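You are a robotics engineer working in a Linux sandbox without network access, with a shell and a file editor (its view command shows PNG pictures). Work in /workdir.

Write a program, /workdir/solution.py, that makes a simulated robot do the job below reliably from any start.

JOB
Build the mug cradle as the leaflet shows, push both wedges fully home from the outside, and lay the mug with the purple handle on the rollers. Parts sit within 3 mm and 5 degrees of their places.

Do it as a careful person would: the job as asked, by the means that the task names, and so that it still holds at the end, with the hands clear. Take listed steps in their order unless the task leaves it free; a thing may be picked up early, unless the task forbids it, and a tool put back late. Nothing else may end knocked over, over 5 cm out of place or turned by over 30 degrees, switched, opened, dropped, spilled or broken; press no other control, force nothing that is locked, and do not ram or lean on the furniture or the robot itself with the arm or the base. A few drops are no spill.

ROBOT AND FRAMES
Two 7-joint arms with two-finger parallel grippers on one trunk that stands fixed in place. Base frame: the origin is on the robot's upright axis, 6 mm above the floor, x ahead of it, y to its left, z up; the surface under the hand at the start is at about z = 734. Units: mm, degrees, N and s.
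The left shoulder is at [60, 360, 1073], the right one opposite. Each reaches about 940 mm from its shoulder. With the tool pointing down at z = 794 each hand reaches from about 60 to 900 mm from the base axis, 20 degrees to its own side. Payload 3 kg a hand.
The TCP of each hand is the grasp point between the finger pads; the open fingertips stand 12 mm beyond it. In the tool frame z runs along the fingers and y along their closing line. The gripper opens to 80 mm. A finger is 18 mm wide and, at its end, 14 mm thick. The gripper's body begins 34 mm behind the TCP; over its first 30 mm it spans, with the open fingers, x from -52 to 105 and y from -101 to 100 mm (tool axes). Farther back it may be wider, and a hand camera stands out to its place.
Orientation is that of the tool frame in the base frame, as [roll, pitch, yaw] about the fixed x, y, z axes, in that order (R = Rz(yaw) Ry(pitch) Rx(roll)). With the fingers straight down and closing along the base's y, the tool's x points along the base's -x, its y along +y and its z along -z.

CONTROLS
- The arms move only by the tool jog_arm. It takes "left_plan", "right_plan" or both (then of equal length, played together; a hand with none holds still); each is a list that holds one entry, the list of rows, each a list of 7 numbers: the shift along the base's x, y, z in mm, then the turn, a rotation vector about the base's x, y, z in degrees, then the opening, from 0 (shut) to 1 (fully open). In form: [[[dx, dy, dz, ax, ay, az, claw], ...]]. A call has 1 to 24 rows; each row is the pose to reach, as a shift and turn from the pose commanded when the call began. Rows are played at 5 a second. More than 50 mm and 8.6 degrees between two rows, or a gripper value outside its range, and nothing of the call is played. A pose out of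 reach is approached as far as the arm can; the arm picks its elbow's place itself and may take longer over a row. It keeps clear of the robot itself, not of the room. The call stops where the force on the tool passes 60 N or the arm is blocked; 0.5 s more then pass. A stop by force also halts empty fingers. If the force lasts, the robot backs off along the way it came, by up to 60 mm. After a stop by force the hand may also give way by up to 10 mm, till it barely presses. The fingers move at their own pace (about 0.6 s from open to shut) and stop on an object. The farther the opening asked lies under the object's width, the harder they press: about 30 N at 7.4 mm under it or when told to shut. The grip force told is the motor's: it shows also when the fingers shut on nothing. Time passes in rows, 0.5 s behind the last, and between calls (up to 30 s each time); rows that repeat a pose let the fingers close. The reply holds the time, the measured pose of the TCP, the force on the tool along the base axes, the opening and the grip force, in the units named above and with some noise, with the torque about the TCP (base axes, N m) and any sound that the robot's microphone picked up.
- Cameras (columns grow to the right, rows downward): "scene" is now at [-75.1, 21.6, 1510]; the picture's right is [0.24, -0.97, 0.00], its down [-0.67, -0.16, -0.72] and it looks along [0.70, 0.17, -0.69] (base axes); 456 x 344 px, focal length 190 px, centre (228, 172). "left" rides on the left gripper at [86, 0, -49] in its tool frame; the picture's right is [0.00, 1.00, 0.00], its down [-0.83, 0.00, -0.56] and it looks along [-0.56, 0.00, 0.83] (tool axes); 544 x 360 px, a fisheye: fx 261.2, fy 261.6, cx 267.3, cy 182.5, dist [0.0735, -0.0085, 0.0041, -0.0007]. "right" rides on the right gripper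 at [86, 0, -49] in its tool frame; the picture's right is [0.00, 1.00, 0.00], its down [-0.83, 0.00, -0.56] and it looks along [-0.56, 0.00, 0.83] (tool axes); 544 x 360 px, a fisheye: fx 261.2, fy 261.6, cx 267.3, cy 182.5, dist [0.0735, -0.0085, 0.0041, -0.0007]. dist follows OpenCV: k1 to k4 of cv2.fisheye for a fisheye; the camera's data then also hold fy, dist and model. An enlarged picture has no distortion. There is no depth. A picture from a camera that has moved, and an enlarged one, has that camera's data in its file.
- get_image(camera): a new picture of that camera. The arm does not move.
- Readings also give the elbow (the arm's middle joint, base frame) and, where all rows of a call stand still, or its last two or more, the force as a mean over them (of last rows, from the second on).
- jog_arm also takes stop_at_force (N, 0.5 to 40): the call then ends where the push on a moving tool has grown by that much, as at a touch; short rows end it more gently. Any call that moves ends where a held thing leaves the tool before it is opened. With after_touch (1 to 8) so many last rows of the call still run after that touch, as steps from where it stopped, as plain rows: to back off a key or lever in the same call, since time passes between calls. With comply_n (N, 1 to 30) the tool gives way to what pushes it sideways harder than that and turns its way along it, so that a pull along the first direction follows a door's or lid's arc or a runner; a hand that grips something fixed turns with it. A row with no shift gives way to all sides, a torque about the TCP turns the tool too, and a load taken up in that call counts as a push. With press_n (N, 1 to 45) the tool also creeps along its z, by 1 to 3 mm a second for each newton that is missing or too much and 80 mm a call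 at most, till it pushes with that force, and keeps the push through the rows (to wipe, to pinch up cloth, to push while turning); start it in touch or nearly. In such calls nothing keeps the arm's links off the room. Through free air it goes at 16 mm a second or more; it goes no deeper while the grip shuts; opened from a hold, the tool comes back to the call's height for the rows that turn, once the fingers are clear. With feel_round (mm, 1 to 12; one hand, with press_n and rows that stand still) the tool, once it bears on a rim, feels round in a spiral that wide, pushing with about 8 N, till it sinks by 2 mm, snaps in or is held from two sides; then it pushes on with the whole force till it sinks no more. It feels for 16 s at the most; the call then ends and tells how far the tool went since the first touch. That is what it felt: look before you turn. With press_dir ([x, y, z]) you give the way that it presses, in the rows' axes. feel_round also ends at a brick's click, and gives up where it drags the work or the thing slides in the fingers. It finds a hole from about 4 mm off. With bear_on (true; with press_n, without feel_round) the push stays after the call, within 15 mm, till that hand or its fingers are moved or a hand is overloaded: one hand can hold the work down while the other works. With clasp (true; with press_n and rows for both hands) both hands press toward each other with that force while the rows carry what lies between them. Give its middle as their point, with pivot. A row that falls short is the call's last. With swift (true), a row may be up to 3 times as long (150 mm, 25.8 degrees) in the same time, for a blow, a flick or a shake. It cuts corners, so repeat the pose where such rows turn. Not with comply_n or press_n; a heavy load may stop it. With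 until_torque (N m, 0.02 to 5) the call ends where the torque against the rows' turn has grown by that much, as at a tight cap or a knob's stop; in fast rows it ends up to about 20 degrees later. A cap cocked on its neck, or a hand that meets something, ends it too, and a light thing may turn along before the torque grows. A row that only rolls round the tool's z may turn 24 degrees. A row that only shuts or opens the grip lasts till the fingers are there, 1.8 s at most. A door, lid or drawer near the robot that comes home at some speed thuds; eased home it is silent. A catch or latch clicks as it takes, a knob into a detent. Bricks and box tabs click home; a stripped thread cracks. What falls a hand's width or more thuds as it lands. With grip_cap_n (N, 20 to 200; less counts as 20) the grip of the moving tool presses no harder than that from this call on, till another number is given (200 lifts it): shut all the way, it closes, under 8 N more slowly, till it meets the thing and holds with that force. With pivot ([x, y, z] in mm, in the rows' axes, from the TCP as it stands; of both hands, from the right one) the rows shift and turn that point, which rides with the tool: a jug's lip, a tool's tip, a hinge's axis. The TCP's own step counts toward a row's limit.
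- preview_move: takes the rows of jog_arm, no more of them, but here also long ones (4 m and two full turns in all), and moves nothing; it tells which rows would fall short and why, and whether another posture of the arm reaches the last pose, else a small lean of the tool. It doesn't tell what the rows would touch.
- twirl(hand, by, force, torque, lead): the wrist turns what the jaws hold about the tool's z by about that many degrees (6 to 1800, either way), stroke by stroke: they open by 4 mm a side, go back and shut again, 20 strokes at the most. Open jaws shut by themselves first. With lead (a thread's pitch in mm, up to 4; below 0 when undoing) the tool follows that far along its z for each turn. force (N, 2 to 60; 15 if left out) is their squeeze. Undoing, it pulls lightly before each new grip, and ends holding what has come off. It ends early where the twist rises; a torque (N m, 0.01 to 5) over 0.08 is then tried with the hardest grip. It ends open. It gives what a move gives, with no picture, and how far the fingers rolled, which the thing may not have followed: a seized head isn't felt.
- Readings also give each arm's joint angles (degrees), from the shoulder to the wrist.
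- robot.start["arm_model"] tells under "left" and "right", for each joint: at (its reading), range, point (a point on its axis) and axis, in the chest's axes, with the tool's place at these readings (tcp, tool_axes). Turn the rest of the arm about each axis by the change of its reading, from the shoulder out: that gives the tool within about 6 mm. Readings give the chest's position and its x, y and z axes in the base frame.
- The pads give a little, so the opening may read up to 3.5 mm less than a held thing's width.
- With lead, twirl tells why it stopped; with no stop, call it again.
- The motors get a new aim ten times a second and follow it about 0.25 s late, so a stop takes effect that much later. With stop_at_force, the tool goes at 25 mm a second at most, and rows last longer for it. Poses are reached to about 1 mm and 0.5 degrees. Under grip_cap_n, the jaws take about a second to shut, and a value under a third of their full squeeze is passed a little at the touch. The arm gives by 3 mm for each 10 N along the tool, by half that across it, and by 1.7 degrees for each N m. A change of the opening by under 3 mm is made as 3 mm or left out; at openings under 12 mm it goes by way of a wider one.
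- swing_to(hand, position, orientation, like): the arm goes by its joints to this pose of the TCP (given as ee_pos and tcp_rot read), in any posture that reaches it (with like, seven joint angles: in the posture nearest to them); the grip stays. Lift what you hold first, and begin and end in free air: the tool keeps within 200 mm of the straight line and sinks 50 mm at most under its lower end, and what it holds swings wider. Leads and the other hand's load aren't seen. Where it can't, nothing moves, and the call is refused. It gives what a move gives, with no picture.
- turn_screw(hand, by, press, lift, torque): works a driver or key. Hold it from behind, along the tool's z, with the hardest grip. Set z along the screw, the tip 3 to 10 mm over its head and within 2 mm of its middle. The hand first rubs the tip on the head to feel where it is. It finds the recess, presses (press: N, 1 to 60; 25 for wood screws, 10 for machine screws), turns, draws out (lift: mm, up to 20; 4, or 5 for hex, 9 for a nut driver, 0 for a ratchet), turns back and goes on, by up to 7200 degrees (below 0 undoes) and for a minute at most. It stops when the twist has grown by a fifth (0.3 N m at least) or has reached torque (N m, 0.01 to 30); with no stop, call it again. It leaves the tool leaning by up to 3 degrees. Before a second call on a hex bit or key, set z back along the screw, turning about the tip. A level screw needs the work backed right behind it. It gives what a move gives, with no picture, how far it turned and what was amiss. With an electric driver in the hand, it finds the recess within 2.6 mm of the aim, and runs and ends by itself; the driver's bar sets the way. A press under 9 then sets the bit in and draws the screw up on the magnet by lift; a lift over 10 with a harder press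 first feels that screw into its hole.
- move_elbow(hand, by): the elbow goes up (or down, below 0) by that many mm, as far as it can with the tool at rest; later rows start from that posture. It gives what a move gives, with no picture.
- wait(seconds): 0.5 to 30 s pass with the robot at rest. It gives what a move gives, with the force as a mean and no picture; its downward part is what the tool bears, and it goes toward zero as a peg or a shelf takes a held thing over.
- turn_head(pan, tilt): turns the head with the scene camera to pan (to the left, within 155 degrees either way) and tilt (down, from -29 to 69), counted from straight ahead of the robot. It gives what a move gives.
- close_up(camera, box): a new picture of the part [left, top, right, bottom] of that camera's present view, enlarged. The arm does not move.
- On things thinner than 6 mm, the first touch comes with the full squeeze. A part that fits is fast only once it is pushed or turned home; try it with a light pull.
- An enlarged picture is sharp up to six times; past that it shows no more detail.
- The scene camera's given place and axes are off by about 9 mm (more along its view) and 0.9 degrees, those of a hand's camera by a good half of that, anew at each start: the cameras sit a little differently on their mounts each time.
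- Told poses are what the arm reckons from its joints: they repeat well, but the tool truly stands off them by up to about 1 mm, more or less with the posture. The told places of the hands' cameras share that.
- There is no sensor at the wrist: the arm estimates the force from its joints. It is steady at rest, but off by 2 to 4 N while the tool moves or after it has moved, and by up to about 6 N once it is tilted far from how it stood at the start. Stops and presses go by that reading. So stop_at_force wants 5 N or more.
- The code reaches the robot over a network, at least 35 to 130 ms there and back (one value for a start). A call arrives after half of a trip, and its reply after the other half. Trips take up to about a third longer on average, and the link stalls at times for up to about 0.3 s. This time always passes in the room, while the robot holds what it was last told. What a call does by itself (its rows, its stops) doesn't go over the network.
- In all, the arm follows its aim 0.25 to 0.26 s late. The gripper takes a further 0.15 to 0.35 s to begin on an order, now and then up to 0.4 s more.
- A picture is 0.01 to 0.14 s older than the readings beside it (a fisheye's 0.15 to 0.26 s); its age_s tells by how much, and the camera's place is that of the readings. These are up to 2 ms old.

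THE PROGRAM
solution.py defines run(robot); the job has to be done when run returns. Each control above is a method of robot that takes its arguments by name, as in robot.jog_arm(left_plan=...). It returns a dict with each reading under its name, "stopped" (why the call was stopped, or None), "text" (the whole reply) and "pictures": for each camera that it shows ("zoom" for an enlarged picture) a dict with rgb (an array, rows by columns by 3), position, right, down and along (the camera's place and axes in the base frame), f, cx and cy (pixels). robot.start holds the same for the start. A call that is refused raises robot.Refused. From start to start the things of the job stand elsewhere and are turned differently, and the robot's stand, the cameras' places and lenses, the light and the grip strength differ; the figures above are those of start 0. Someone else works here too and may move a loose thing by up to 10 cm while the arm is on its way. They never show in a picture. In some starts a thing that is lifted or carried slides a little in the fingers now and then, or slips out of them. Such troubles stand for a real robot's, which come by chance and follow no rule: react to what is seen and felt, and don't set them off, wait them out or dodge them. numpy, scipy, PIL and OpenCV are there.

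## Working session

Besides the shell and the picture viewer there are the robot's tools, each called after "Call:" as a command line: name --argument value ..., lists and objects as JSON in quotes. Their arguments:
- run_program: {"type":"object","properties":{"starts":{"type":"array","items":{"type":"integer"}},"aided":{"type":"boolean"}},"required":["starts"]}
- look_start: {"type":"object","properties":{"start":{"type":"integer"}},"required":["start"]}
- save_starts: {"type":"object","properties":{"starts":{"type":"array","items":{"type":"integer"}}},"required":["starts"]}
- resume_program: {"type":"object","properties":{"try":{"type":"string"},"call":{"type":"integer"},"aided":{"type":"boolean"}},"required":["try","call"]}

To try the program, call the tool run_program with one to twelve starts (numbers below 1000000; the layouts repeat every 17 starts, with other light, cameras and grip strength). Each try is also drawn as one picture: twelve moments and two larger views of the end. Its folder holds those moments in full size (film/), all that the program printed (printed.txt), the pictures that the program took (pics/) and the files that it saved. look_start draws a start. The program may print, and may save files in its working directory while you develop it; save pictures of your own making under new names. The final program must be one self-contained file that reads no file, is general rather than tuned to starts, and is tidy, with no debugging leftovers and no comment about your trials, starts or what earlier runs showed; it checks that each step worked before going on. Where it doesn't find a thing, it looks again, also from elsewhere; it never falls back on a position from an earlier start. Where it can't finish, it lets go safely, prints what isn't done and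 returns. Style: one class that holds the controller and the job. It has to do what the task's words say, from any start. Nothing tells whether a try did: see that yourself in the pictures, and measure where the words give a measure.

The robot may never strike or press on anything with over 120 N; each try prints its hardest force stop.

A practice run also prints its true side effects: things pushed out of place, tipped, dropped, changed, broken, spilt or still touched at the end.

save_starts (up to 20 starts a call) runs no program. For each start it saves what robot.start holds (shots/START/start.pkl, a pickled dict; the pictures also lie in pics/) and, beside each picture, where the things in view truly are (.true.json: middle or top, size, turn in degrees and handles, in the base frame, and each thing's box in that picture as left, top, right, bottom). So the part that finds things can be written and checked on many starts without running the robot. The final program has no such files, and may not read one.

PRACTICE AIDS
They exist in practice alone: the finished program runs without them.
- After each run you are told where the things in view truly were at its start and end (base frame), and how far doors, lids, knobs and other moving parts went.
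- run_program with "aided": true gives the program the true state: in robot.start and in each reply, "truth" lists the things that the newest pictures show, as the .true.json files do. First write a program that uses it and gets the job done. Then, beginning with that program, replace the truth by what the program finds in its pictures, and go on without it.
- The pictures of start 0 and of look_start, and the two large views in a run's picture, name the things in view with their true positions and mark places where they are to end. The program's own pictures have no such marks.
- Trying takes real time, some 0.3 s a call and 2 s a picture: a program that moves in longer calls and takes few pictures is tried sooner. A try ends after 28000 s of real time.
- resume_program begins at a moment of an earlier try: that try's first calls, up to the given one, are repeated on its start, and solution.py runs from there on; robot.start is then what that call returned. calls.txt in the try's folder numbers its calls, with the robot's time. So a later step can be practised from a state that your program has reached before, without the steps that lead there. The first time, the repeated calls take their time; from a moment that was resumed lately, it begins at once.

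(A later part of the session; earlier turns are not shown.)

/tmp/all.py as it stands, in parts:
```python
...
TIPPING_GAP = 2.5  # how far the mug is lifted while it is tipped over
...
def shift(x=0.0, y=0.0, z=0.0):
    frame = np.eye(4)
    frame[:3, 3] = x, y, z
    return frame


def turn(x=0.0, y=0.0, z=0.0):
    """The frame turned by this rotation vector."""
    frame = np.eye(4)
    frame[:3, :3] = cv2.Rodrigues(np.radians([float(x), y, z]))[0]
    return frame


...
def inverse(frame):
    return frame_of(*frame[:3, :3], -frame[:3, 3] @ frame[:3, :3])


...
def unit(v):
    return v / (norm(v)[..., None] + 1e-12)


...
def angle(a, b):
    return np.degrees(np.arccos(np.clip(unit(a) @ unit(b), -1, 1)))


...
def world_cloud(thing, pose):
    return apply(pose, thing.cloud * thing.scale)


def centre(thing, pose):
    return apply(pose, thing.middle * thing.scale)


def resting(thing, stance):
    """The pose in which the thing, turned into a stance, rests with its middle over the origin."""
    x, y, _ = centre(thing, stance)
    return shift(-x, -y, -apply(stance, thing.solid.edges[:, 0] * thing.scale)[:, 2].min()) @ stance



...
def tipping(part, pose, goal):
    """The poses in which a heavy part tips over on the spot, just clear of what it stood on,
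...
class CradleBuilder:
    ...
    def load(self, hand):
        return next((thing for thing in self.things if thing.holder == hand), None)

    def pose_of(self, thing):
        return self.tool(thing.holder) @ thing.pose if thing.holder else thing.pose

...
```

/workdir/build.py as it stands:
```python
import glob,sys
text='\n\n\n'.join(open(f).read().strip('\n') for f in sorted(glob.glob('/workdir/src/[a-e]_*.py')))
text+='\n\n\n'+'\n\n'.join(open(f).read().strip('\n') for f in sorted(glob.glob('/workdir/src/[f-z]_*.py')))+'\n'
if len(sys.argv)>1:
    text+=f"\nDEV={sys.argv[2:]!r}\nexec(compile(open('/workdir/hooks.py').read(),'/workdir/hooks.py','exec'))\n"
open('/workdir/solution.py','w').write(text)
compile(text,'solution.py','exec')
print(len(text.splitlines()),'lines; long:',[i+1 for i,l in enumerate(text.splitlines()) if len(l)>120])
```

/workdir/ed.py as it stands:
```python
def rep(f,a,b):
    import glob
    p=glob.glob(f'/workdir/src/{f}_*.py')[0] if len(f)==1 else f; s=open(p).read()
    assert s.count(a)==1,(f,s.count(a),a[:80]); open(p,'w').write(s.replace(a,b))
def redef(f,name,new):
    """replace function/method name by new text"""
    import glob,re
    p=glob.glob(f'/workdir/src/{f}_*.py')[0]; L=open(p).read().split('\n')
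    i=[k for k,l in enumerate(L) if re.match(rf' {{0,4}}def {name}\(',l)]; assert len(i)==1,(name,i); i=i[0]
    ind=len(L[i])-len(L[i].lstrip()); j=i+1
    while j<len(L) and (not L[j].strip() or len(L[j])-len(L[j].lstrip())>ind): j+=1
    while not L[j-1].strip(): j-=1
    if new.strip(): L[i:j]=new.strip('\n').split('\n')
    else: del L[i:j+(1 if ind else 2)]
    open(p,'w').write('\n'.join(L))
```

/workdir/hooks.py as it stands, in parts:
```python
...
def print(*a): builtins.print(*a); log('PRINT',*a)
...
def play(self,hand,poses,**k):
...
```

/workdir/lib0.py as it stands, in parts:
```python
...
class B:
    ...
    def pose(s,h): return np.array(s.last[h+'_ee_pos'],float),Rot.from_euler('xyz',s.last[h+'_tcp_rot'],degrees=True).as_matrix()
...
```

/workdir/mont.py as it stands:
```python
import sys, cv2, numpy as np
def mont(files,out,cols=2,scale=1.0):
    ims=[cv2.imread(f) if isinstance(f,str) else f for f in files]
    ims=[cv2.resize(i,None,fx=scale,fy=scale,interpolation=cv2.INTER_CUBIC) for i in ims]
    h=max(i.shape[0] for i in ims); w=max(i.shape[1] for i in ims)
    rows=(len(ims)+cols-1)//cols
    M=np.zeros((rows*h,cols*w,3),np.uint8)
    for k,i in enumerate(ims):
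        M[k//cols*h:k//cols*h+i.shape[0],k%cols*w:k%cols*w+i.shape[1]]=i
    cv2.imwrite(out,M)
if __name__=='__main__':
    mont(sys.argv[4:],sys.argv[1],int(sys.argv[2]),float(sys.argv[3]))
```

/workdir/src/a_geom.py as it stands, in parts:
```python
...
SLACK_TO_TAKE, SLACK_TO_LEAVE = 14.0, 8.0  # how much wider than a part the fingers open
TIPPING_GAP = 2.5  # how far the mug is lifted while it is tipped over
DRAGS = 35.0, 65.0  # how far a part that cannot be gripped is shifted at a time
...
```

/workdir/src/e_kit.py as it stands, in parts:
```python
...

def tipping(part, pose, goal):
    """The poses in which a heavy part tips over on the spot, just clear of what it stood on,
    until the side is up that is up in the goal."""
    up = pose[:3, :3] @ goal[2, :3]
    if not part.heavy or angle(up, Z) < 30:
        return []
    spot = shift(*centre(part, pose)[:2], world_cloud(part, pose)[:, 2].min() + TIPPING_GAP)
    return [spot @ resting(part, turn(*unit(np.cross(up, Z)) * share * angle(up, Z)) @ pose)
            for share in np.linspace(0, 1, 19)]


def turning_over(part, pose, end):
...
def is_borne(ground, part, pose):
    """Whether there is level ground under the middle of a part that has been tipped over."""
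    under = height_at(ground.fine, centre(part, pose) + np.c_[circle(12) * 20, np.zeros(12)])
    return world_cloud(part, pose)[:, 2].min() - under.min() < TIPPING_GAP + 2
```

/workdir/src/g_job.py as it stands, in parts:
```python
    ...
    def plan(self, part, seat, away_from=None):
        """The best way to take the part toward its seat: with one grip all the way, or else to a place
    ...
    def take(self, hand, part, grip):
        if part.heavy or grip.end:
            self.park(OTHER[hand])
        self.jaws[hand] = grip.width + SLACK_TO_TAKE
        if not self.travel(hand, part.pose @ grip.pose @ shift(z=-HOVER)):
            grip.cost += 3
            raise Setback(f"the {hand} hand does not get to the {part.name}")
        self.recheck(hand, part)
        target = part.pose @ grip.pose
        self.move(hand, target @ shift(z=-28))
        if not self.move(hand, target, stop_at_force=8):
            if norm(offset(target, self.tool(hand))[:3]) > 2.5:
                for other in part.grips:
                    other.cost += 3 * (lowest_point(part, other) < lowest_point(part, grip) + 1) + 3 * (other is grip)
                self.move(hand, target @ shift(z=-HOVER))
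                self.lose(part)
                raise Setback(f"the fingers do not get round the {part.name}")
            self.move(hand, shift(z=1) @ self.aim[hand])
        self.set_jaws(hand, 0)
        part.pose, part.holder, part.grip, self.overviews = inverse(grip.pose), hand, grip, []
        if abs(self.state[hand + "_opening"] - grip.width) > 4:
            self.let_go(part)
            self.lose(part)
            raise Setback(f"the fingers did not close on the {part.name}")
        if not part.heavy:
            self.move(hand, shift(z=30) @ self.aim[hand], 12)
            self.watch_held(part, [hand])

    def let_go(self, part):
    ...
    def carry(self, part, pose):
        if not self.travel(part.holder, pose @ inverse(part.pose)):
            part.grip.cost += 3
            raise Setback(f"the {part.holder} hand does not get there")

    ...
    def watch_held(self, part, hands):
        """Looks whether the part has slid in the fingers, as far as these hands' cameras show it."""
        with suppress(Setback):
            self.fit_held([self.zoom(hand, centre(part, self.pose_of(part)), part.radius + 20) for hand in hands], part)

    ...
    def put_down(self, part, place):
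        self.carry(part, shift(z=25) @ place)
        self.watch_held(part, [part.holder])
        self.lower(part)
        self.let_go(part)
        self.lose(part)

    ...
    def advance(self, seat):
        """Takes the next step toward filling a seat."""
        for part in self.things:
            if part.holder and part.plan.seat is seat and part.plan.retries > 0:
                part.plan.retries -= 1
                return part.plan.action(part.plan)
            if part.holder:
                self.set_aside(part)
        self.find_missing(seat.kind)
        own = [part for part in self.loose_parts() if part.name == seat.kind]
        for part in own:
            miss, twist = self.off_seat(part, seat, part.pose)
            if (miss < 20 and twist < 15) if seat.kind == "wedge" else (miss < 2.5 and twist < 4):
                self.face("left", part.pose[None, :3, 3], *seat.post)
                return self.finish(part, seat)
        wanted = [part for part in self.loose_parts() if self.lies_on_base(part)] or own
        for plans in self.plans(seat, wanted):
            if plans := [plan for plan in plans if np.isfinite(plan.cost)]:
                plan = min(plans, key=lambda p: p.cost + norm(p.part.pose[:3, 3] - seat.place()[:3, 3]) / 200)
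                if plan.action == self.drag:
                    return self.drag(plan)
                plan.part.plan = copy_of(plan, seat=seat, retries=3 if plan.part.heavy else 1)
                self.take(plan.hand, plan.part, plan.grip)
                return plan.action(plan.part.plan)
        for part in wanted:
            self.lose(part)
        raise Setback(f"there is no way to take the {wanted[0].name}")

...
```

```bash
cd /workdir && cat lg.sh; W=190 ./lg.sh 035_start210 "mount mug" "no room" | head -70
```

```text
#!/bin/bash
# lg.sh run from to [extra filter]
sed -n "/$2/,/$3/p" /workdir/runs/$1/log.txt | grep -v -E "^.{18} *(-> (travel|ease|measure|look_round|off_seat)|fit_cradle \[|fit_held \[|set_jaws|off_seat|measure|travel|judge|look_round)|fit fit_cradle (${4:-xxx})" | sed -E 's/^ *([0-9]+) +[0-9.]+ +[0-9]+ +/\1 /; s/  +/ /g; s/fit fit_/fit_/' | cut -c1-${W:-150}
442 mount mug
442 advance mug
442 find_missing mug
442 plan mug mug
442 -> plan plan(left,171,cost 6.3,place <[689.7 364.3 742.9] x123 z[0.0, 0.0, 1.0]>) cpu 0.1
442 take left mug ns
442 park right
443 play right 13 [0.1, -0.2, -0.13] [0.05, -0.09, -0.3] F [-0.9, 0.8, -0.5] open 80.2 j [-13 -25 -7]
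444 play left 14 [0.49, 0.08, -0.09] [0.02, -0.06, 0.0] F [2.4, -0.7, 0.0] open 27.4 j [-79 38 62]
445 play left 3 [0.19, -0.02, -0.22] [0.1, -0.01, 0.1] F [2.6, -1.4, -0.6] open 27.4 j [-73 48 55]
445 recheck left mug
446 fit recheck mug <[689.8 365.1 741.9] x123 z[0.0, -0.01, 1.0]> sup 0.91/197 |err [-0.3 1.1 0.6] yaw -57.0 tilt 0 d [ 0.6 -0.5 -0.9 -0.3 -0.3 -0.1] 
447 play left 2 [-0.24, 0.24, -0.58] [-0.35, 0.19, 0.13] F [2.2, -0.4, 0.9] open 27.4 j [-70 50 53]
448 play left 2 [-0.11, -0.1, -0.38] [0.19, 0.28, -0.26] F [1.7, -0.5, 1.6] open 27.4 j [-66 53 51]
449 play left 3 [-0.08, 0.03, -0.26] [0.13, 0.19, -0.18] F [2.1, -0.4, 1.8] open 12.5 j [-66 53 51]
449 insert plan(left,171,cost 6.3,place <[689.7 364.3 742.9] x123 z[0.0, 0.0, 1.0]>)
451 play left 19 [2.76, 0.09, 10.79] [0.18, -0.47, -0.19] F [-1.6, 2.3, 18.7] open 12.5 j [ 5 43 1]
451 watch_held mug [left]
452 held 1 err [ 0.2 -0.3 -2. ] yaw -58.0 tilt 64 d [-22.2 0.8 37.5 -0.1 25.6 -0.7] from grip [-22.2 0.8 37.5 -0.1 25.6 -0.7]
452 regrip mug ns <[815.3 115.1 822. ] x0 z[0.01, -1.0, 0.0]>
452 nearest_free_place mug [[<[815.3 115.1 822. ] x0 z[0.01, -1.0, 0.0]>,0]]
452 PRINT mug: there is no room to lay the mug down
```

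```bash
cd /workdir && grep -n -A14 "turn_over" runs/035_start210/log.txt | cut -c1-200 | head -40
```

```text
189: 303  528.1   329     turn_over plan(right,140,cost 2.7,place <[651.8  27.4 756.6] x-149 z[0.0, -0.0, -1.0]>)
190- 304  529.5   330        play right 2 [-0.55, 0.15, 0.63] [-0.32, 0.03, 0.03] F [0.6, -1.0, -0.1] open 40.3 j [33 61 23]
191- 305  533.6   335        play right 18 [-0.18, 0.69, 0.01] [-0.09, -0.36, 0.16] F [-1.4, 0.7, -1.8] open 40.3 j [-19  67  67]
192- 306  537.6   343        play right 17 [0.6, -0.06, 0.19] [0.29, 0.38, 0.22] F [0.2, -1.5, -0.2] open 40.7 j [-9 65 41]
193- 306  537.6   343      let_go hand rest
194- 306  537.6   343       set_jaws right 48.7
195- 307  539.2   344          play right 3 [0.12, -0.14, 0.13] [0.16, 0.13, -0.07] F [-0.1, -0.5, -0.7] open 48.6 j [-9 65 41]
196- 308  540.9   345         play right 5 [-0.32, -0.2, -0.61] [0.07, 0.17, -0.03] F [1.6, -0.1, -1.2] open 48.6 j [-11  61  44]
197- 308  540.9   345      lose hand rest
198- 308  540.9   345     -> advance None cpu 5.9
199- 308  540.9   345    advance hand rest
200- 308  540.9   345     find_missing hand rest
201- 308  540.9   345      find hand rest
202- 308  540.9   345       examine hand rest [651.9  27.4 749.8] 0
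203- 308  540.9   345        look_round [651.9  27.4 749.8] 185.4 0
```

```bash
cd /workdir && python3 - <<'E'
from ed import *
rep('a','TIPPING_GAP = 2.5  # how far the mug is lifted while it is tipped over','TIPPING_GAPS = 2.5, 8.0  # how far the mug is lifted early and late in being tipped over')
redef('e','tipping','''def tipping(part, pose, goal):
    """The poses in which a heavy part tips over on the spot, just clear of what it stood on,
    until the side is up that is up in the goal."""
    up = pose[:3, :3] @ goal[2, :3]
    if not part.heavy or angle(up, Z) < 30:
        return []
    spot = shift(*centre(part, pose)[:2], world_cloud(part, pose)[:, 2].min())
    return [shift(z=np.interp(share, [0.25, 0.65], TIPPING_GAPS)) @ spot
            @ resting(part, turn(*unit(np.cross(up, Z)) * share * angle(up, Z)) @ pose)
            for share in np.linspace(0, 1, 19)]
''')
rep('e','< TIPPING_GAP + 2','< TIPPING_GAPS[1] + 2')
rep('g','''        self.carry(part, shift(z=25) @ place)
        self.watch_held(part, [part.holder])
''','''        tips = tipping(part, place, self.pose_of(part))[::-1]
        self.carry(part, shift(z=25) @ (tips[0] if tips else place))
        if tips:
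            self.play(part.holder, [pose @ inverse(part.pose) for pose in tips])
        self.watch_held(part, [part.holder])
''')
rep('g','''            self.watch_held(part, [hand])
        if part.heavy and''','''            plan.retries = 0
            self.watch_held(part, [hand])
        if part.heavy and''')
rep('g','retries=3 if plan.part.heavy else 1','retries=2 if plan.part.heavy else 1')
E
python3 lint.py; python3 build.py dev
```

```text
UNDEF side top
UNDEF a top
unused: ['__init__']
1798 lines; long: []
```

Call:
run_program --starts '[300,301,302,303,304,210]' --aided true

```text
start 300: the program ran to its end; ended at 555 s after 400 calls; force stops 0; side effects: none; picture: runs/036_start300/film.png
truly, at the start (base frame, mm): cradle cheek middle [779.0, 273.0, 820.0], turned -86.0 degrees; rubber roller middle [807.0, -112.0, 774.0], turned 4.0 degrees; locking wedge middle [587.0, -10.0, 769.0], turned 161.0 degrees; cradle cheek middle [782.0, 218.0, 820.0], turned -86.0 degrees; rubber roller middle [810.0, -165.0, 774.0], turned 4.0 degrees; locking wedge middle [568.0, -67.0, 752.0], turned -110.0 degrees; hand rest middle [641.0, 39.0, 766.0], turned -84.0 degrees; blank mug with a purple handle middle [797.0, 396.0, 804.0], turned 24.0 degrees; slotted block middle [794.0, 246.0, 767.0], turned -86.0 degrees; roller rest middle [809.0, -138.0, 763.0], turned -86.0 degrees; cradle parts board middle [740.0, 45.0, 753.0], turned -86.0 degrees; cradle base middle [776.0, 47.0, 768.0], turned -86.0 degrees
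truly, at the end (base frame, mm): cradle cheek middle [770.0, 106.0, 822.0], turned -86.0 degrees; rubber roller middle [814.0, 50.0, 794.0], turned 94.0 degrees; locking wedge middle [726.0, -16.0, 872.0], turned -86.0 degrees; cradle cheek middle [778.0, -12.0, 822.0], turned -86.0 degrees; rubber roller middle [761.0, 46.0, 794.0], turned 94.0 degrees; locking wedge middle [718.0, 102.0, 872.0], turned 94.0 degrees; hand rest middle [722.0, 44.0, 861.0], turned -87.0 degrees; blank mug with a purple handle middle [788.0, 48.0, 855.0], turned -2.0 degrees
The cradle is built and the mug lies on it.
clock 554.6 calls 400 real 675

start 301: the program ran to its end; ended at 662 s after 415 calls; force stops 0; side effects: none; picture: runs/036_start301/film.png
truly, at the start (base frame, mm): cradle cheek middle [786.0, 311.0, 821.0], turned -83.0 degrees; rubber roller middle [917.0, -148.0, 770.0], turned -171.0 degrees; locking wedge middle [613.0, 294.0, 769.0], turned 76.0 degrees; cradle cheek middle [793.0, 255.0, 821.0], turned -83.0 degrees; rubber roller middle [841.0, -110.0, 774.0], turned 7.0 degrees; locking wedge middle [638.0, -136.0, 769.0], turned 99.0 degrees; hand rest middle [660.0, 78.0, 766.0], turned -81.0 degrees; blank mug with a purple handle middle [690.0, 418.0, 804.0], turned 176.0 degrees; slotted block middle [803.0, 285.0, 767.0], turned -83.0 degrees; cradle parts board middle [760.0, 90.0, 753.0], turned -83.0 degrees
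truly, at the end (base frame, mm): cradle cheek middle [786.0, 154.0, 823.0], turned -83.0 degrees; rubber roller middle [781.0, 93.0, 795.0], turned -83.0 degrees; locking wedge middle [748.0, 28.0, 873.0], turned -83.0 degrees; cradle cheek middle [800.0, 34.0, 823.0], turned -83.0 degrees; rubber roller middle [833.0, 98.0, 795.0], turned 97.0 degrees; locking wedge middle [734.0, 147.0, 873.0], turned 97.0 degrees; hand rest middle [740.0, 88.0, 862.0], turned -83.0 degrees; blank mug with a purple handle middle [807.0, 96.0, 857.0], turned 4.0 degrees
right wedge: the wedge has slipped out of the fingers
The cradle is built and the mug lies on it.
clock 661.3 calls 415 real 722

start 302: the program ran to its end; ended at 747 s after 475 calls; force stops 0; side effects: none; picture: runs/036_start302/film.png
truly, at the start (base frame, mm): cradle cheek middle [824.0, 359.0, 819.0], turned -85.0 degrees; rubber roller middle [866.0, -21.0, 769.0], turned 5.0 degrees; locking wedge middle [617.0, 182.0, 758.0], turned 50.0 degrees; cradle cheek middle [830.0, 300.0, 819.0], turned -85.0 degrees; rubber roller middle [872.0, -79.0, 769.0], turned 5.0 degrees; locking wedge middle [664.0, -38.0, 764.0], turned -171.0 degrees; hand rest middle [698.0, 121.0, 761.0], turned -83.0 degrees; blank mug with a purple handle middle [782.0, 505.0, 801.0], turned -133.0 degrees; slotted block middle [842.0, 331.0, 761.0], turned -85.0 degrees
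truly, at the end (base frame, mm): cradle cheek middle [822.0, 197.0, 821.0], turned -84.0 degrees; rubber roller middle [871.0, 138.0, 791.0], turned 96.0 degrees; locking wedge middle [767.0, 190.0, 874.0], turned 96.0 degrees; cradle cheek middle [834.0, 71.0, 821.0], turned -85.0 degrees; rubber roller middle [815.0, 132.0, 791.0], turned 95.0 degrees; locking wedge middle [778.0, 65.0, 874.0], turned -85.0 degrees; hand rest middle [772.0, 128.0, 862.0], turned -84.0 degrees; blank mug with a purple handle middle [842.0, 135.0, 856.0], turned 6.0 degrees
hand rest: the hand rest has slipped out of the fingers
hand rest: the hand rest has slipped out of the fingers
The cradle is built and the mug lies on it.
clock 746.4 calls 475 real 847

start 303: the program ran to its end; ended at 715 s after 450 calls; force stops 0; side effects: none; picture: runs/036_start303/film.png
truly, at the start (base frame, mm): cradle cheek middle [763.0, 258.0, 811.0], turned -90.0 degrees; rubber roller middle [769.0, -134.0, 762.0], turned 0.0 degrees; locking wedge middle [737.0, 156.0, 757.0], turned 170.0 degrees; cradle cheek middle [763.0, 200.0, 811.0], turned -90.0 degrees; rubber roller middle [769.0, -186.0, 762.0], turned 0.0 degrees; locking wedge middle [675.0, -250.0, 757.0], turned -119.0 degrees; hand rest middle [611.0, 30.0, 754.0], turned -88.0 degrees; blank mug with a purple handle middle [754.0, 408.0, 793.0], turned 99.0 degrees; roller rest middle [769.0, -160.0, 750.0], turned -90.0 degrees; cradle base middle [747.0, 30.0, 756.0], turned -90.0 degrees; slotted block middle [778.0, 229.0, 754.0], turned -90.0 degrees; cradle parts board middle [711.0, 30.0, 741.0], turned -90.0 degrees
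truly, at the end (base frame, mm): cradle cheek middle [745.0, 92.0, 813.0], turned -90.0 degrees; rubber roller middle [787.0, 29.0, 784.0], turned 90.0 degrees; locking wedge middle [690.0, 91.0, 865.0], turned 90.0 degrees; cradle cheek middle [744.0, -32.0, 813.0], turned -90.0 degrees; rubber roller middle [731.0, 30.0, 784.0], turned 90.0 degrees; locking wedge middle [689.0, -32.0, 865.0], turned -90.0 degrees; hand rest middle [689.0, 30.0, 853.0], turned -90.0 degrees; blank mug with a purple handle middle [759.0, 30.0, 847.0], turned -6.0 degrees
hand rest: the hand rest has slipped out of the fingers
The cradle is built and the mug lies on it.
clock 715.2 calls 450 real 804

start 304: the program ran to its end; ended at 659 s after 438 calls; force stops 1, the hardest at 76 N; side effects: none; picture: runs/036_start304/film.png
truly, at the start (base frame, mm): cradle cheek middle [794.0, 246.0, 816.0], turned -92.0 degrees; rubber roller middle [784.0, -137.0, 770.0], turned -2.0 degrees; locking wedge middle [670.0, 176.0, 764.0], turned -81.0 degrees; cradle cheek middle [792.0, 190.0, 816.0], turned -92.0 degrees; rubber roller middle [782.0, -192.0, 770.0], turned -2.0 degrees; locking wedge middle [669.0, -252.0, 764.0], turned -179.0 degrees; hand rest middle [635.0, 28.0, 762.0], turned -90.0 degrees; blank mug with a purple handle middle [720.0, 341.0, 799.0], turned -153.0 degrees; roller rest middle [783.0, -164.0, 758.0], turned -92.0 degrees; cradle parts board middle [734.0, 24.0, 749.0], turned -92.0 degrees; slotted block middle [807.0, 218.0, 762.0], turned -92.0 degrees; cradle base middle [769.0, 23.0, 764.0], turned -92.0 degrees
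truly, at the end (base frame, mm): cradle cheek middle [769.0, 74.0, 818.0], turned -91.0 degrees; rubber roller middle [808.0, 13.0, 790.0], turned 89.0 degrees; locking wedge middle [717.0, 75.0, 868.0], turned 89.0 degrees; cradle cheek middle [767.0, -45.0, 818.0], turned -91.0 degrees; rubber roller middle [756.0, 15.0, 790.0], turned 89.0 degrees; locking wedge middle [714.0, -44.0, 868.0], turned -92.0 degrees; hand rest middle [716.0, 16.0, 857.0], turned -92.0 degrees; blank mug with a purple handle middle [782.0, 14.0, 851.0], turned -29.0 degrees
right cheek: the left hand does not get there
right cheek: the left hand was stopped on its way
left cheek: the cheek is no longer where it was
mug: the mug is no longer where it was
The cradle is built and the mug lies on it.
clock 659.2 calls 438 real 800

start 210: the program ran to its end; ended at 588 s after 403 calls; force stops 0; side effects: none; picture: runs/036_start210/film.png
truly, at the start (base frame, mm): cradle cheek middle [818.0, 291.0, 805.0], turned -89.0 degrees; rubber roller middle [827.0, -88.0, 758.0], turned 1.0 degrees; locking wedge middle [629.0, 216.0, 752.0], turned 77.0 degrees; cradle cheek middle [818.0, 234.0, 805.0], turned -89.0 degrees; rubber roller middle [827.0, -143.0, 758.0], turned 1.0 degrees; locking wedge middle [663.0, -112.0, 752.0], turned -63.0 degrees; hand rest middle [667.0, 67.0, 749.0], turned -87.0 degrees; blank mug with a purple handle middle [679.0, 381.0, 788.0], turned -57.0 degrees; roller rest middle [827.0, -115.0, 745.0], turned -89.0 degrees; cradle parts board middle [768.0, 68.0, 736.0], turned -89.0 degrees; cradle base middle [804.0, 68.0, 751.0], turned -89.0 degrees
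truly, at the end (base frame, mm): cradle cheek middle [800.0, 130.0, 807.0], turned -89.0 degrees; rubber roller middle [843.0, 69.0, 778.0], turned 90.0 degrees; locking wedge middle [746.0, 129.0, 859.0], turned 91.0 degrees; cradle cheek middle [801.0, 7.0, 807.0], turned -90.0 degrees; rubber roller middle [789.0, 68.0, 778.0], turned 90.0 degrees; locking wedge middle [747.0, 7.0, 859.0], turned -90.0 degrees; hand rest middle [747.0, 68.0, 847.0], turned -89.0 degrees; blank mug with a purple handle middle [816.0, 69.0, 842.0], turned -156.0 degrees
left wedge: the wedge has slipped out of the fingers
The cradle is built and the mug lies on it.
clock 588.2 calls 403 real 667
```

```bash
cd /workdir && W=200 ./lg.sh 036_start304 "mount right cheek" "stopped on its way" | head -60; grep -n -i "out of reach\|fell short\|fall short" runs/036_start304/calls.txt | head -5 | cut -c1-300
```

```text
69 mount right cheek
69 advance right cheek
69 find_missing cheek
69 plan cheek right cheek
69 -> plan plan(left,6,cost 0.4,place <[808.4 245.4 772.3] x-2 z[-0.0, 0.0, 1.0]>) cpu 0.0
69 plan cheek right cheek
69 -> plan plan(left,6,cost 0.4,place <[806.5 190.2 772.3] x-2 z[-0.0, 0.0, 1.0]>) cpu 0.0
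69 take left cheek ns
70 play left 11 [0.85, -0.17, 0.1] [0.32, 0.27, 0.04] F [0.7, -0.2, -0.7] open 22.7 j [12 36 2]
70 recheck left cheek
71 fit recheck cheek <[806.6 189.6 772. ] x-2 z[0.0, -0.0, 1.0]> sup 1.00/92 |err [ 0.7 -0. 0.4] yaw -92.0 tilt 0 d [ 0.2 -0.6 -0.3 0.1 0.2 0.3] 
72 play left 2 [-0.67, -0.01, -0.01] [0.14, 0.05, -0.31] F [0.4, 1.0, 0.6] open 22.7 j [12 39 2]
73 play left 2 [0.4, 0.06, 0.29] [0.14, 0.05, 0.19] F [0.7, -0.4, 1.1] open 22.7 j [12 41 1]
74 play left 3 [0.28, 0.04, 0.21] [0.1, 0.04, 0.13] F [0.7, -0.3, 1.1] open 8.4 j [12 41 1]
75 play left 4 [-0.2, 0.23, -0.16] [0.07, 0.02, 0.09] F [1.5, -0.1, -0.4] open 6.8 j [12 38 2]
75 watch_held cheek [left]
76 held 1 err [ 2.1 0.4 25.7] yaw -92.0 tilt 0 d [-1.5 -0. -2.5 0. 2.7 0.2] from grip [-1.5 -0. -2.5 0. 2.7 0.2]
76 insert plan(left,6,cost 0.4,place <[806.5 190.2 772.3] x-2 z[-0.0, 0.0, 1.0]>)
76 approach cheek right cheek <[0. 0. 0.] x0 z[0.0, 0.0, 1.0]>
76 carry cheek <[779.3 -37.4 823.6] x-2 z[-0.0, 0.0, 1.0]>
77 play left 2 [0.06, -0.04, -0.52] [0.05, 0.02, 0.06] F [1.0, -0.3, -0.1] open 6.8 j [12 38 2]
78 play left 11 [-0.09, 0.09, -0.43] [-0.36, 0.13, 0.03] F [-0.5, 0.5, -0.9] open 6.8 j [28 47 4]
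78 face right arr(30, 3) 85 26 330
79 play right 8 [0.66, -0.23, 0.41] [-0.07, 0.35, -0.09] F [-0.5, -1.3, -1.9] open 80.1 j [-26 32 35]
80 fit_cradle base <[770.2 21.3 773.5] x-2 z[-0.0, 0.0, 1.0]> sup 0.75/136 |err [1.2 0.3 0.3] yaw -92.0 tilt 0 d [-0. -0.4 0. 0. -0. -0. ] 
80 watch_held cheek {'left': 1, 'right': -1}
82 held FAILED cheek 2
82 carry cheek <[779.8 -38.6 807.6] x-2 z[-0.0, 0.0, 1.0]>
84 play left 2 [-0.53, -0.93, 5.37] [0.12, -0.19, -0.25] F [-1.3, 0.3, 8.9] open 6.8 j [29 48 3]
86 play left 2 [0.37, -1.23, 5.07] [-0.48, -0.36, 0.22] F [-3.9, -0.3, 16.4] open 6.6 j [28 48 3]
86 PRINT right cheek: the left hand does not get there
86 survey
86 face right arr(8, 3) 28.2 78 270
86 park left
88 play left 5 [0.47, 1.37, -5.25] [-0.26, 0.13, 0.23] F [0.9, 0.1, -0.1] open 6.8 j [28 43 4]
89 play left 16 [0.18, 0.13, 0.35] [0.14, 0.11, 0.15] F [0.6, 0.9, -0.1] open 6.8 j [ 5 13 -2]
90 ! {'stopped in row 4 (left hand)': 'the force on the tool passed its limit at 76 N (the readings'}
90 play left 4 [2.88, -1.37, 29.66] [0.38, -1.5, 0.17] F [-0.5, -0.5, 3.6] open 7.0 j [ 5 15 -2]
90 PRINT right cheek: the left hand was stopped on its way
```

```bash
cd /workdir && ls runs/036_start304/pics | sed -n 1,200p | tr '\n' ' ' | cut -c1-1500; sed -n 74,92p runs/036_start304/calls.txt | cut -c1-200; grep -n "def watch_held" -A5 src/g_job.py;  W=200 ./lg.sh 036_start304 "stopped on its way" "mount left cheek" | grep -v "^[0-9]* play" | head -50
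```

```text
000_left.json 000_left.png 000_right.json 000_right.png 000_scene.json 000_scene.png 002_right.json 002_right.png 004_left.json 004_left.png 005_zoom.json 005_zoom.png 006_zoom.json 006_zoom.png 007_zoom.json 007_zoom.png 008_zoom.json 008_zoom.png 011_zoom.json 011_zoom.png 012_left.json 012_left.png 014_zoom.json 014_zoom.png 015_left.json 015_left.png 018_zoom.json 018_zoom.png 020_zoom.json 020_zoom.png 021_right.json 021_right.png 024_zoom.json 024_zoom.png 025_right.json 025_right.png 029_zoom.json 029_zoom.png 032_zoom.json 032_zoom.png 034_zoom.json 034_zoom.png 037_zoom.json 037_zoom.png 040_zoom.json 040_zoom.png 042_zoom.json 042_zoom.png 045_zoom.json 045_zoom.png 050_zoom.json 050_zoom.png 053_zoom.json 053_zoom.png 055_zoom.json 055_zoom.png 058_zoom.json 058_zoom.png 060_zoom.json 060_zoom.png 063_zoom.json 063_zoom.png 066_zoom.json 066_zoom.png 068_zoom.json 068_zoom.png 071_zoom.json 071_zoom.png 074_zoom.json 074_zoom.png 076_zoom.json 076_zoom.png 079_zoom.json 079_zoom.png 081_zoom.json 081_zoom.png 084_zoom.json 084_zoom.png 086_zoom.json 086_zoom.png 089_zoom.json 089_zoom.png 094_zoom.json 094_zoom.png 099_zoom.json 099_zoom.png 100_zoom.json 100_zoom.png 101_zoom.json 101_zoom.png 113_zoom.json 113_zoom.png 115_zoom.json 115_zoom.png 118_zoom.json 118_zoom.png 125_zoom.json 125_zoom.png 126_zoom.json 126_zoom.png 127_zoom.json 127_zoom.png 130_zoom.json 130_zoom.png 131_zoom.json 131_zoom.png 134_zoom.json 134_zoom.png 135_zoom.json 135_zoom.png 138_z
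74 132.0 s jog_arm
75 133.3 s jog_arm
76 133.4 s close_up
77 134.4 s jog_arm
78 137.2 s jog_arm
79 139.4 s jog_arm
80 139.5 s close_up
81 139.6 s close_up
82 139.7 s close_up
83 141.0 s jog_arm
84 143.1 s wait
85 144.0 s jog_arm
86 146.1 s wait
87 147.7 s jog_arm
88 149.7 s wait
89 153.5 s jog_arm
90 154.9 s jog_arm
91 158.0 s jog_arm
92 158.1 s close_up
251:    def watch_held(self, part, hands):
252-        """Looks whether the part has slid in the fingers, as far as these hands' cameras show it."""
253-        with suppress(Setback):
254-            self.fit_held([self.zoom(hand, centre(part, self.pose_of(part)), part.radius + 20) for hand in hands], part)
255-
256-    def cradle(self):
90 PRINT right cheek: the left hand was stopped on its way
90 survey
90 face right arr(8, 3) 28.2 78 270
92 face right arr(8, 3) -6.8 45 270
94 face right arr(8, 3) 73.2 45 270
96 fit_cradle base <[770. 21.6 773.5] x-2 z[-0.0, 0.0, 1.0]> sup 0.94/507 |err [1. 0.6 0.3] yaw -92.0 tilt 0 d [ 0. 0. 0. 0. -0. 0.] 
96 -> survey True cpu 0.8
96 advance right cheek
96 insert plan(left,6,cost 0.4,place <[806.5 190.2 772.3] x-2 z[-0.0, 0.0, 1.0]>)
96 approach cheek right cheek <[0. 0. 0.] x0 z[0.0, 0.0, 1.0]>
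96 carry cheek <[779.5 -38.4 823.6] x-2 z[-0.0, 0.0, 1.0]>
96 park right
100 face right arr(30, 3) 85 26 330
102 fit_cradle base <[771.1 21.8 773.5] x-1 z[-0.0, 0.0, 1.0]> sup 0.62/113 |err [1.1 6.8 0.3] yaw -91.0 tilt 0 d [ 0. -0. 0. 0. -0. -0.] 
102 watch_held cheek {'left': 1, 'right': -1}
104 held 2 err [ 0.2 -2.4 1.3] yaw -92.0 tilt 7 d [ 6.8 1.5 -15.4 2.6 -7.2 -1.4] from grip [ 4.6 1.5 -18.2 2.6 -4.5 -1.2]
104 carry cheek <[781.4 -38. 807.6] x-1 z[-0.0, 0.0, 1.0]>
108 held 2 err [ 0.2 -2.1 1.3] yaw -90.0 tilt 1 d [-0.6 1. -1.2 0.3 0.3 0.2] from grip [ 4.1 2.5 -19.4 2.8 -4.2 -1. ]
108 fit_cradle base <[770.7 14.1 773.5] x-1 z[-0.0, 0.0, 1.0]> sup 0.94/299 |err [ 0.7 -0.9 0.3] yaw -91.0 tilt 0 d [-0. -0.2 0. 0. -0. -0. ] 
108 fit_cradle cheek <[779.9 -36.6 805.2] x-1 z[0.01, -0.0, 1.0]> sup 0.89/209 |err [ 0.5 -1.5 0.7] yaw -90.0 tilt 1 d [ 0.2 0.7 -0.6 0. 0.1 0.3] 
108 enter cheek right cheek <[0. 0. 0.] x0 z[0.0, 0.0, 1.0]>
108 ease cheek <[780.9 -45.8 791.6] x-1 z[-0.0, 0.0, 1.0]>
111 held 2 err [ 0.1 -1.1 0.4] yaw -91.0 tilt 0 d [-0.2 0.8 0.3 -0. 0.2 0.5] from grip [ 4.1 4. -19.6 2.9 -3.9 -0.3]
111 fit_cradle base <[770.2 14.4 773.5] x-1 z[-0.0, 0.0, 1.0]> sup 0.94/303 |err [ 0.2 -0.6 0.3] yaw -91.0 tilt 0 d [ 0. -0.1 -0. 0. -0. -0. ] 
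111 fit_cradle cheek <[780. -44.9 792. ] x-1 z[0.0, -0.0, 1.0]> sup 0.97/227 |err [ 0.2 -0.8 0.4] yaw -91.0 tilt 0 d [0. 0.3 0. 0.1 0.1 0.2] 
111 ease cheek <[780.5 -45.5 789.1] x-1 z[-0.0, 0.0, 1.0]>
112 ease cheek <[780.5 -45.5 773.1] x-1 z[-0.0, 0.0, 1.0]>
115 held 2 err [0.9 0.2 0.5] yaw -91.0 tilt 0 d [ 0.2 -0. -0.1 -0.2 -0.1 0.2] from grip [ 4.4 4.3 -19.7 2.7 -3.9 0.1]
115 fit_cradle base <[770.3 14.5 773.5] x-1 z[-0.0, 0.0, 1.0]> sup 0.92/308 |err [ 0.3 -0.5 0.3] yaw -91.0 tilt 0 d [-0. 0. -0. 0. -0. 0.] 
115 fit_cradle cheek <[781.2 -45.1 774.2] x-1 z[-0.0, -0.0, 1.0]> sup 0.93/189 |err [1. 0.1 0.5] yaw -91.0 tilt 0 d [ 0. -0.1 -0. 0. 0. 0. ] 
115 -> enter True cpu 0.8
115 let_go cheek
117 finish cheek right cheek
119 fit_cradle base <[770. 14.5 773.5] x-1 z[-0.0, 0.0, 1.0]> sup 0.93/336 |err [ 0.1 -0.5 0.3] yaw -91.0 tilt 0 d [-0.4 -0.4 -0. 0. -0. 0.1] 
119 fit_cradle cheek <[780.8 -45.1 773.7] x-1 z[-0.0, 0.0, 1.0]> sup 0.91/208 |err [-0.3 0.3 0. ] yaw -91.0 tilt 0 d [-0.3 -0.3 -0.9 -0.2 0.1 -0.1] 
119 holds right cheek 0.5
119 -> holds True cpu 0.0
119 -> mount None cpu 4.3
119 mount left cheek
```

```bash
cd /workdir && cat ov.sh; python3 - <<'E'
import json,glob
for n in ('071','074','076','079','081','084','086','089'):
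    j=json.load(open(f'/workdir/runs/036_start304/pics/{n}_zoom.json')); print(n,[round(x) for x in j['position']])
E
cd runs/036_start304/pics && python3 /workdir/mont.py /tmp/m.jpg 3 0.6 089_zoom.png 094_zoom.png 099_zoom.png 100_zoom.png 101_zoom.png
```

```text
#!/bin/bash
# overview of a run
grep -E " mount [a-z]+ ?[a-z]*$|  take |put_down |regrip |  drag |PRINT|search |survey (F|T)|enter False|!|Error" /workdir/runs/$1/log.txt | grep -v -- "-> mount\|-> put_down\|-> take" | grep -vE "${2:-xxxx}" | sed -E 's/^ *([0-9]+) +[0-9.]+ +[0-9]+ +/\1 /; s/  +/ /g; s/ cpu [0-9.]+//; s/z\[-?0.0[01]?, -?0.0[01]?, 1.0\]//' | cut -c1-${W:-140}
071 [679, -358, 962]
074 [612, -262, 1025]
076 [494, -172, 952]
079 [559, -408, 952]
081 [618, 188, 1024]
084 [490, 113, 951]
086 [582, 340, 951]
089 [655, 195, 957]
```

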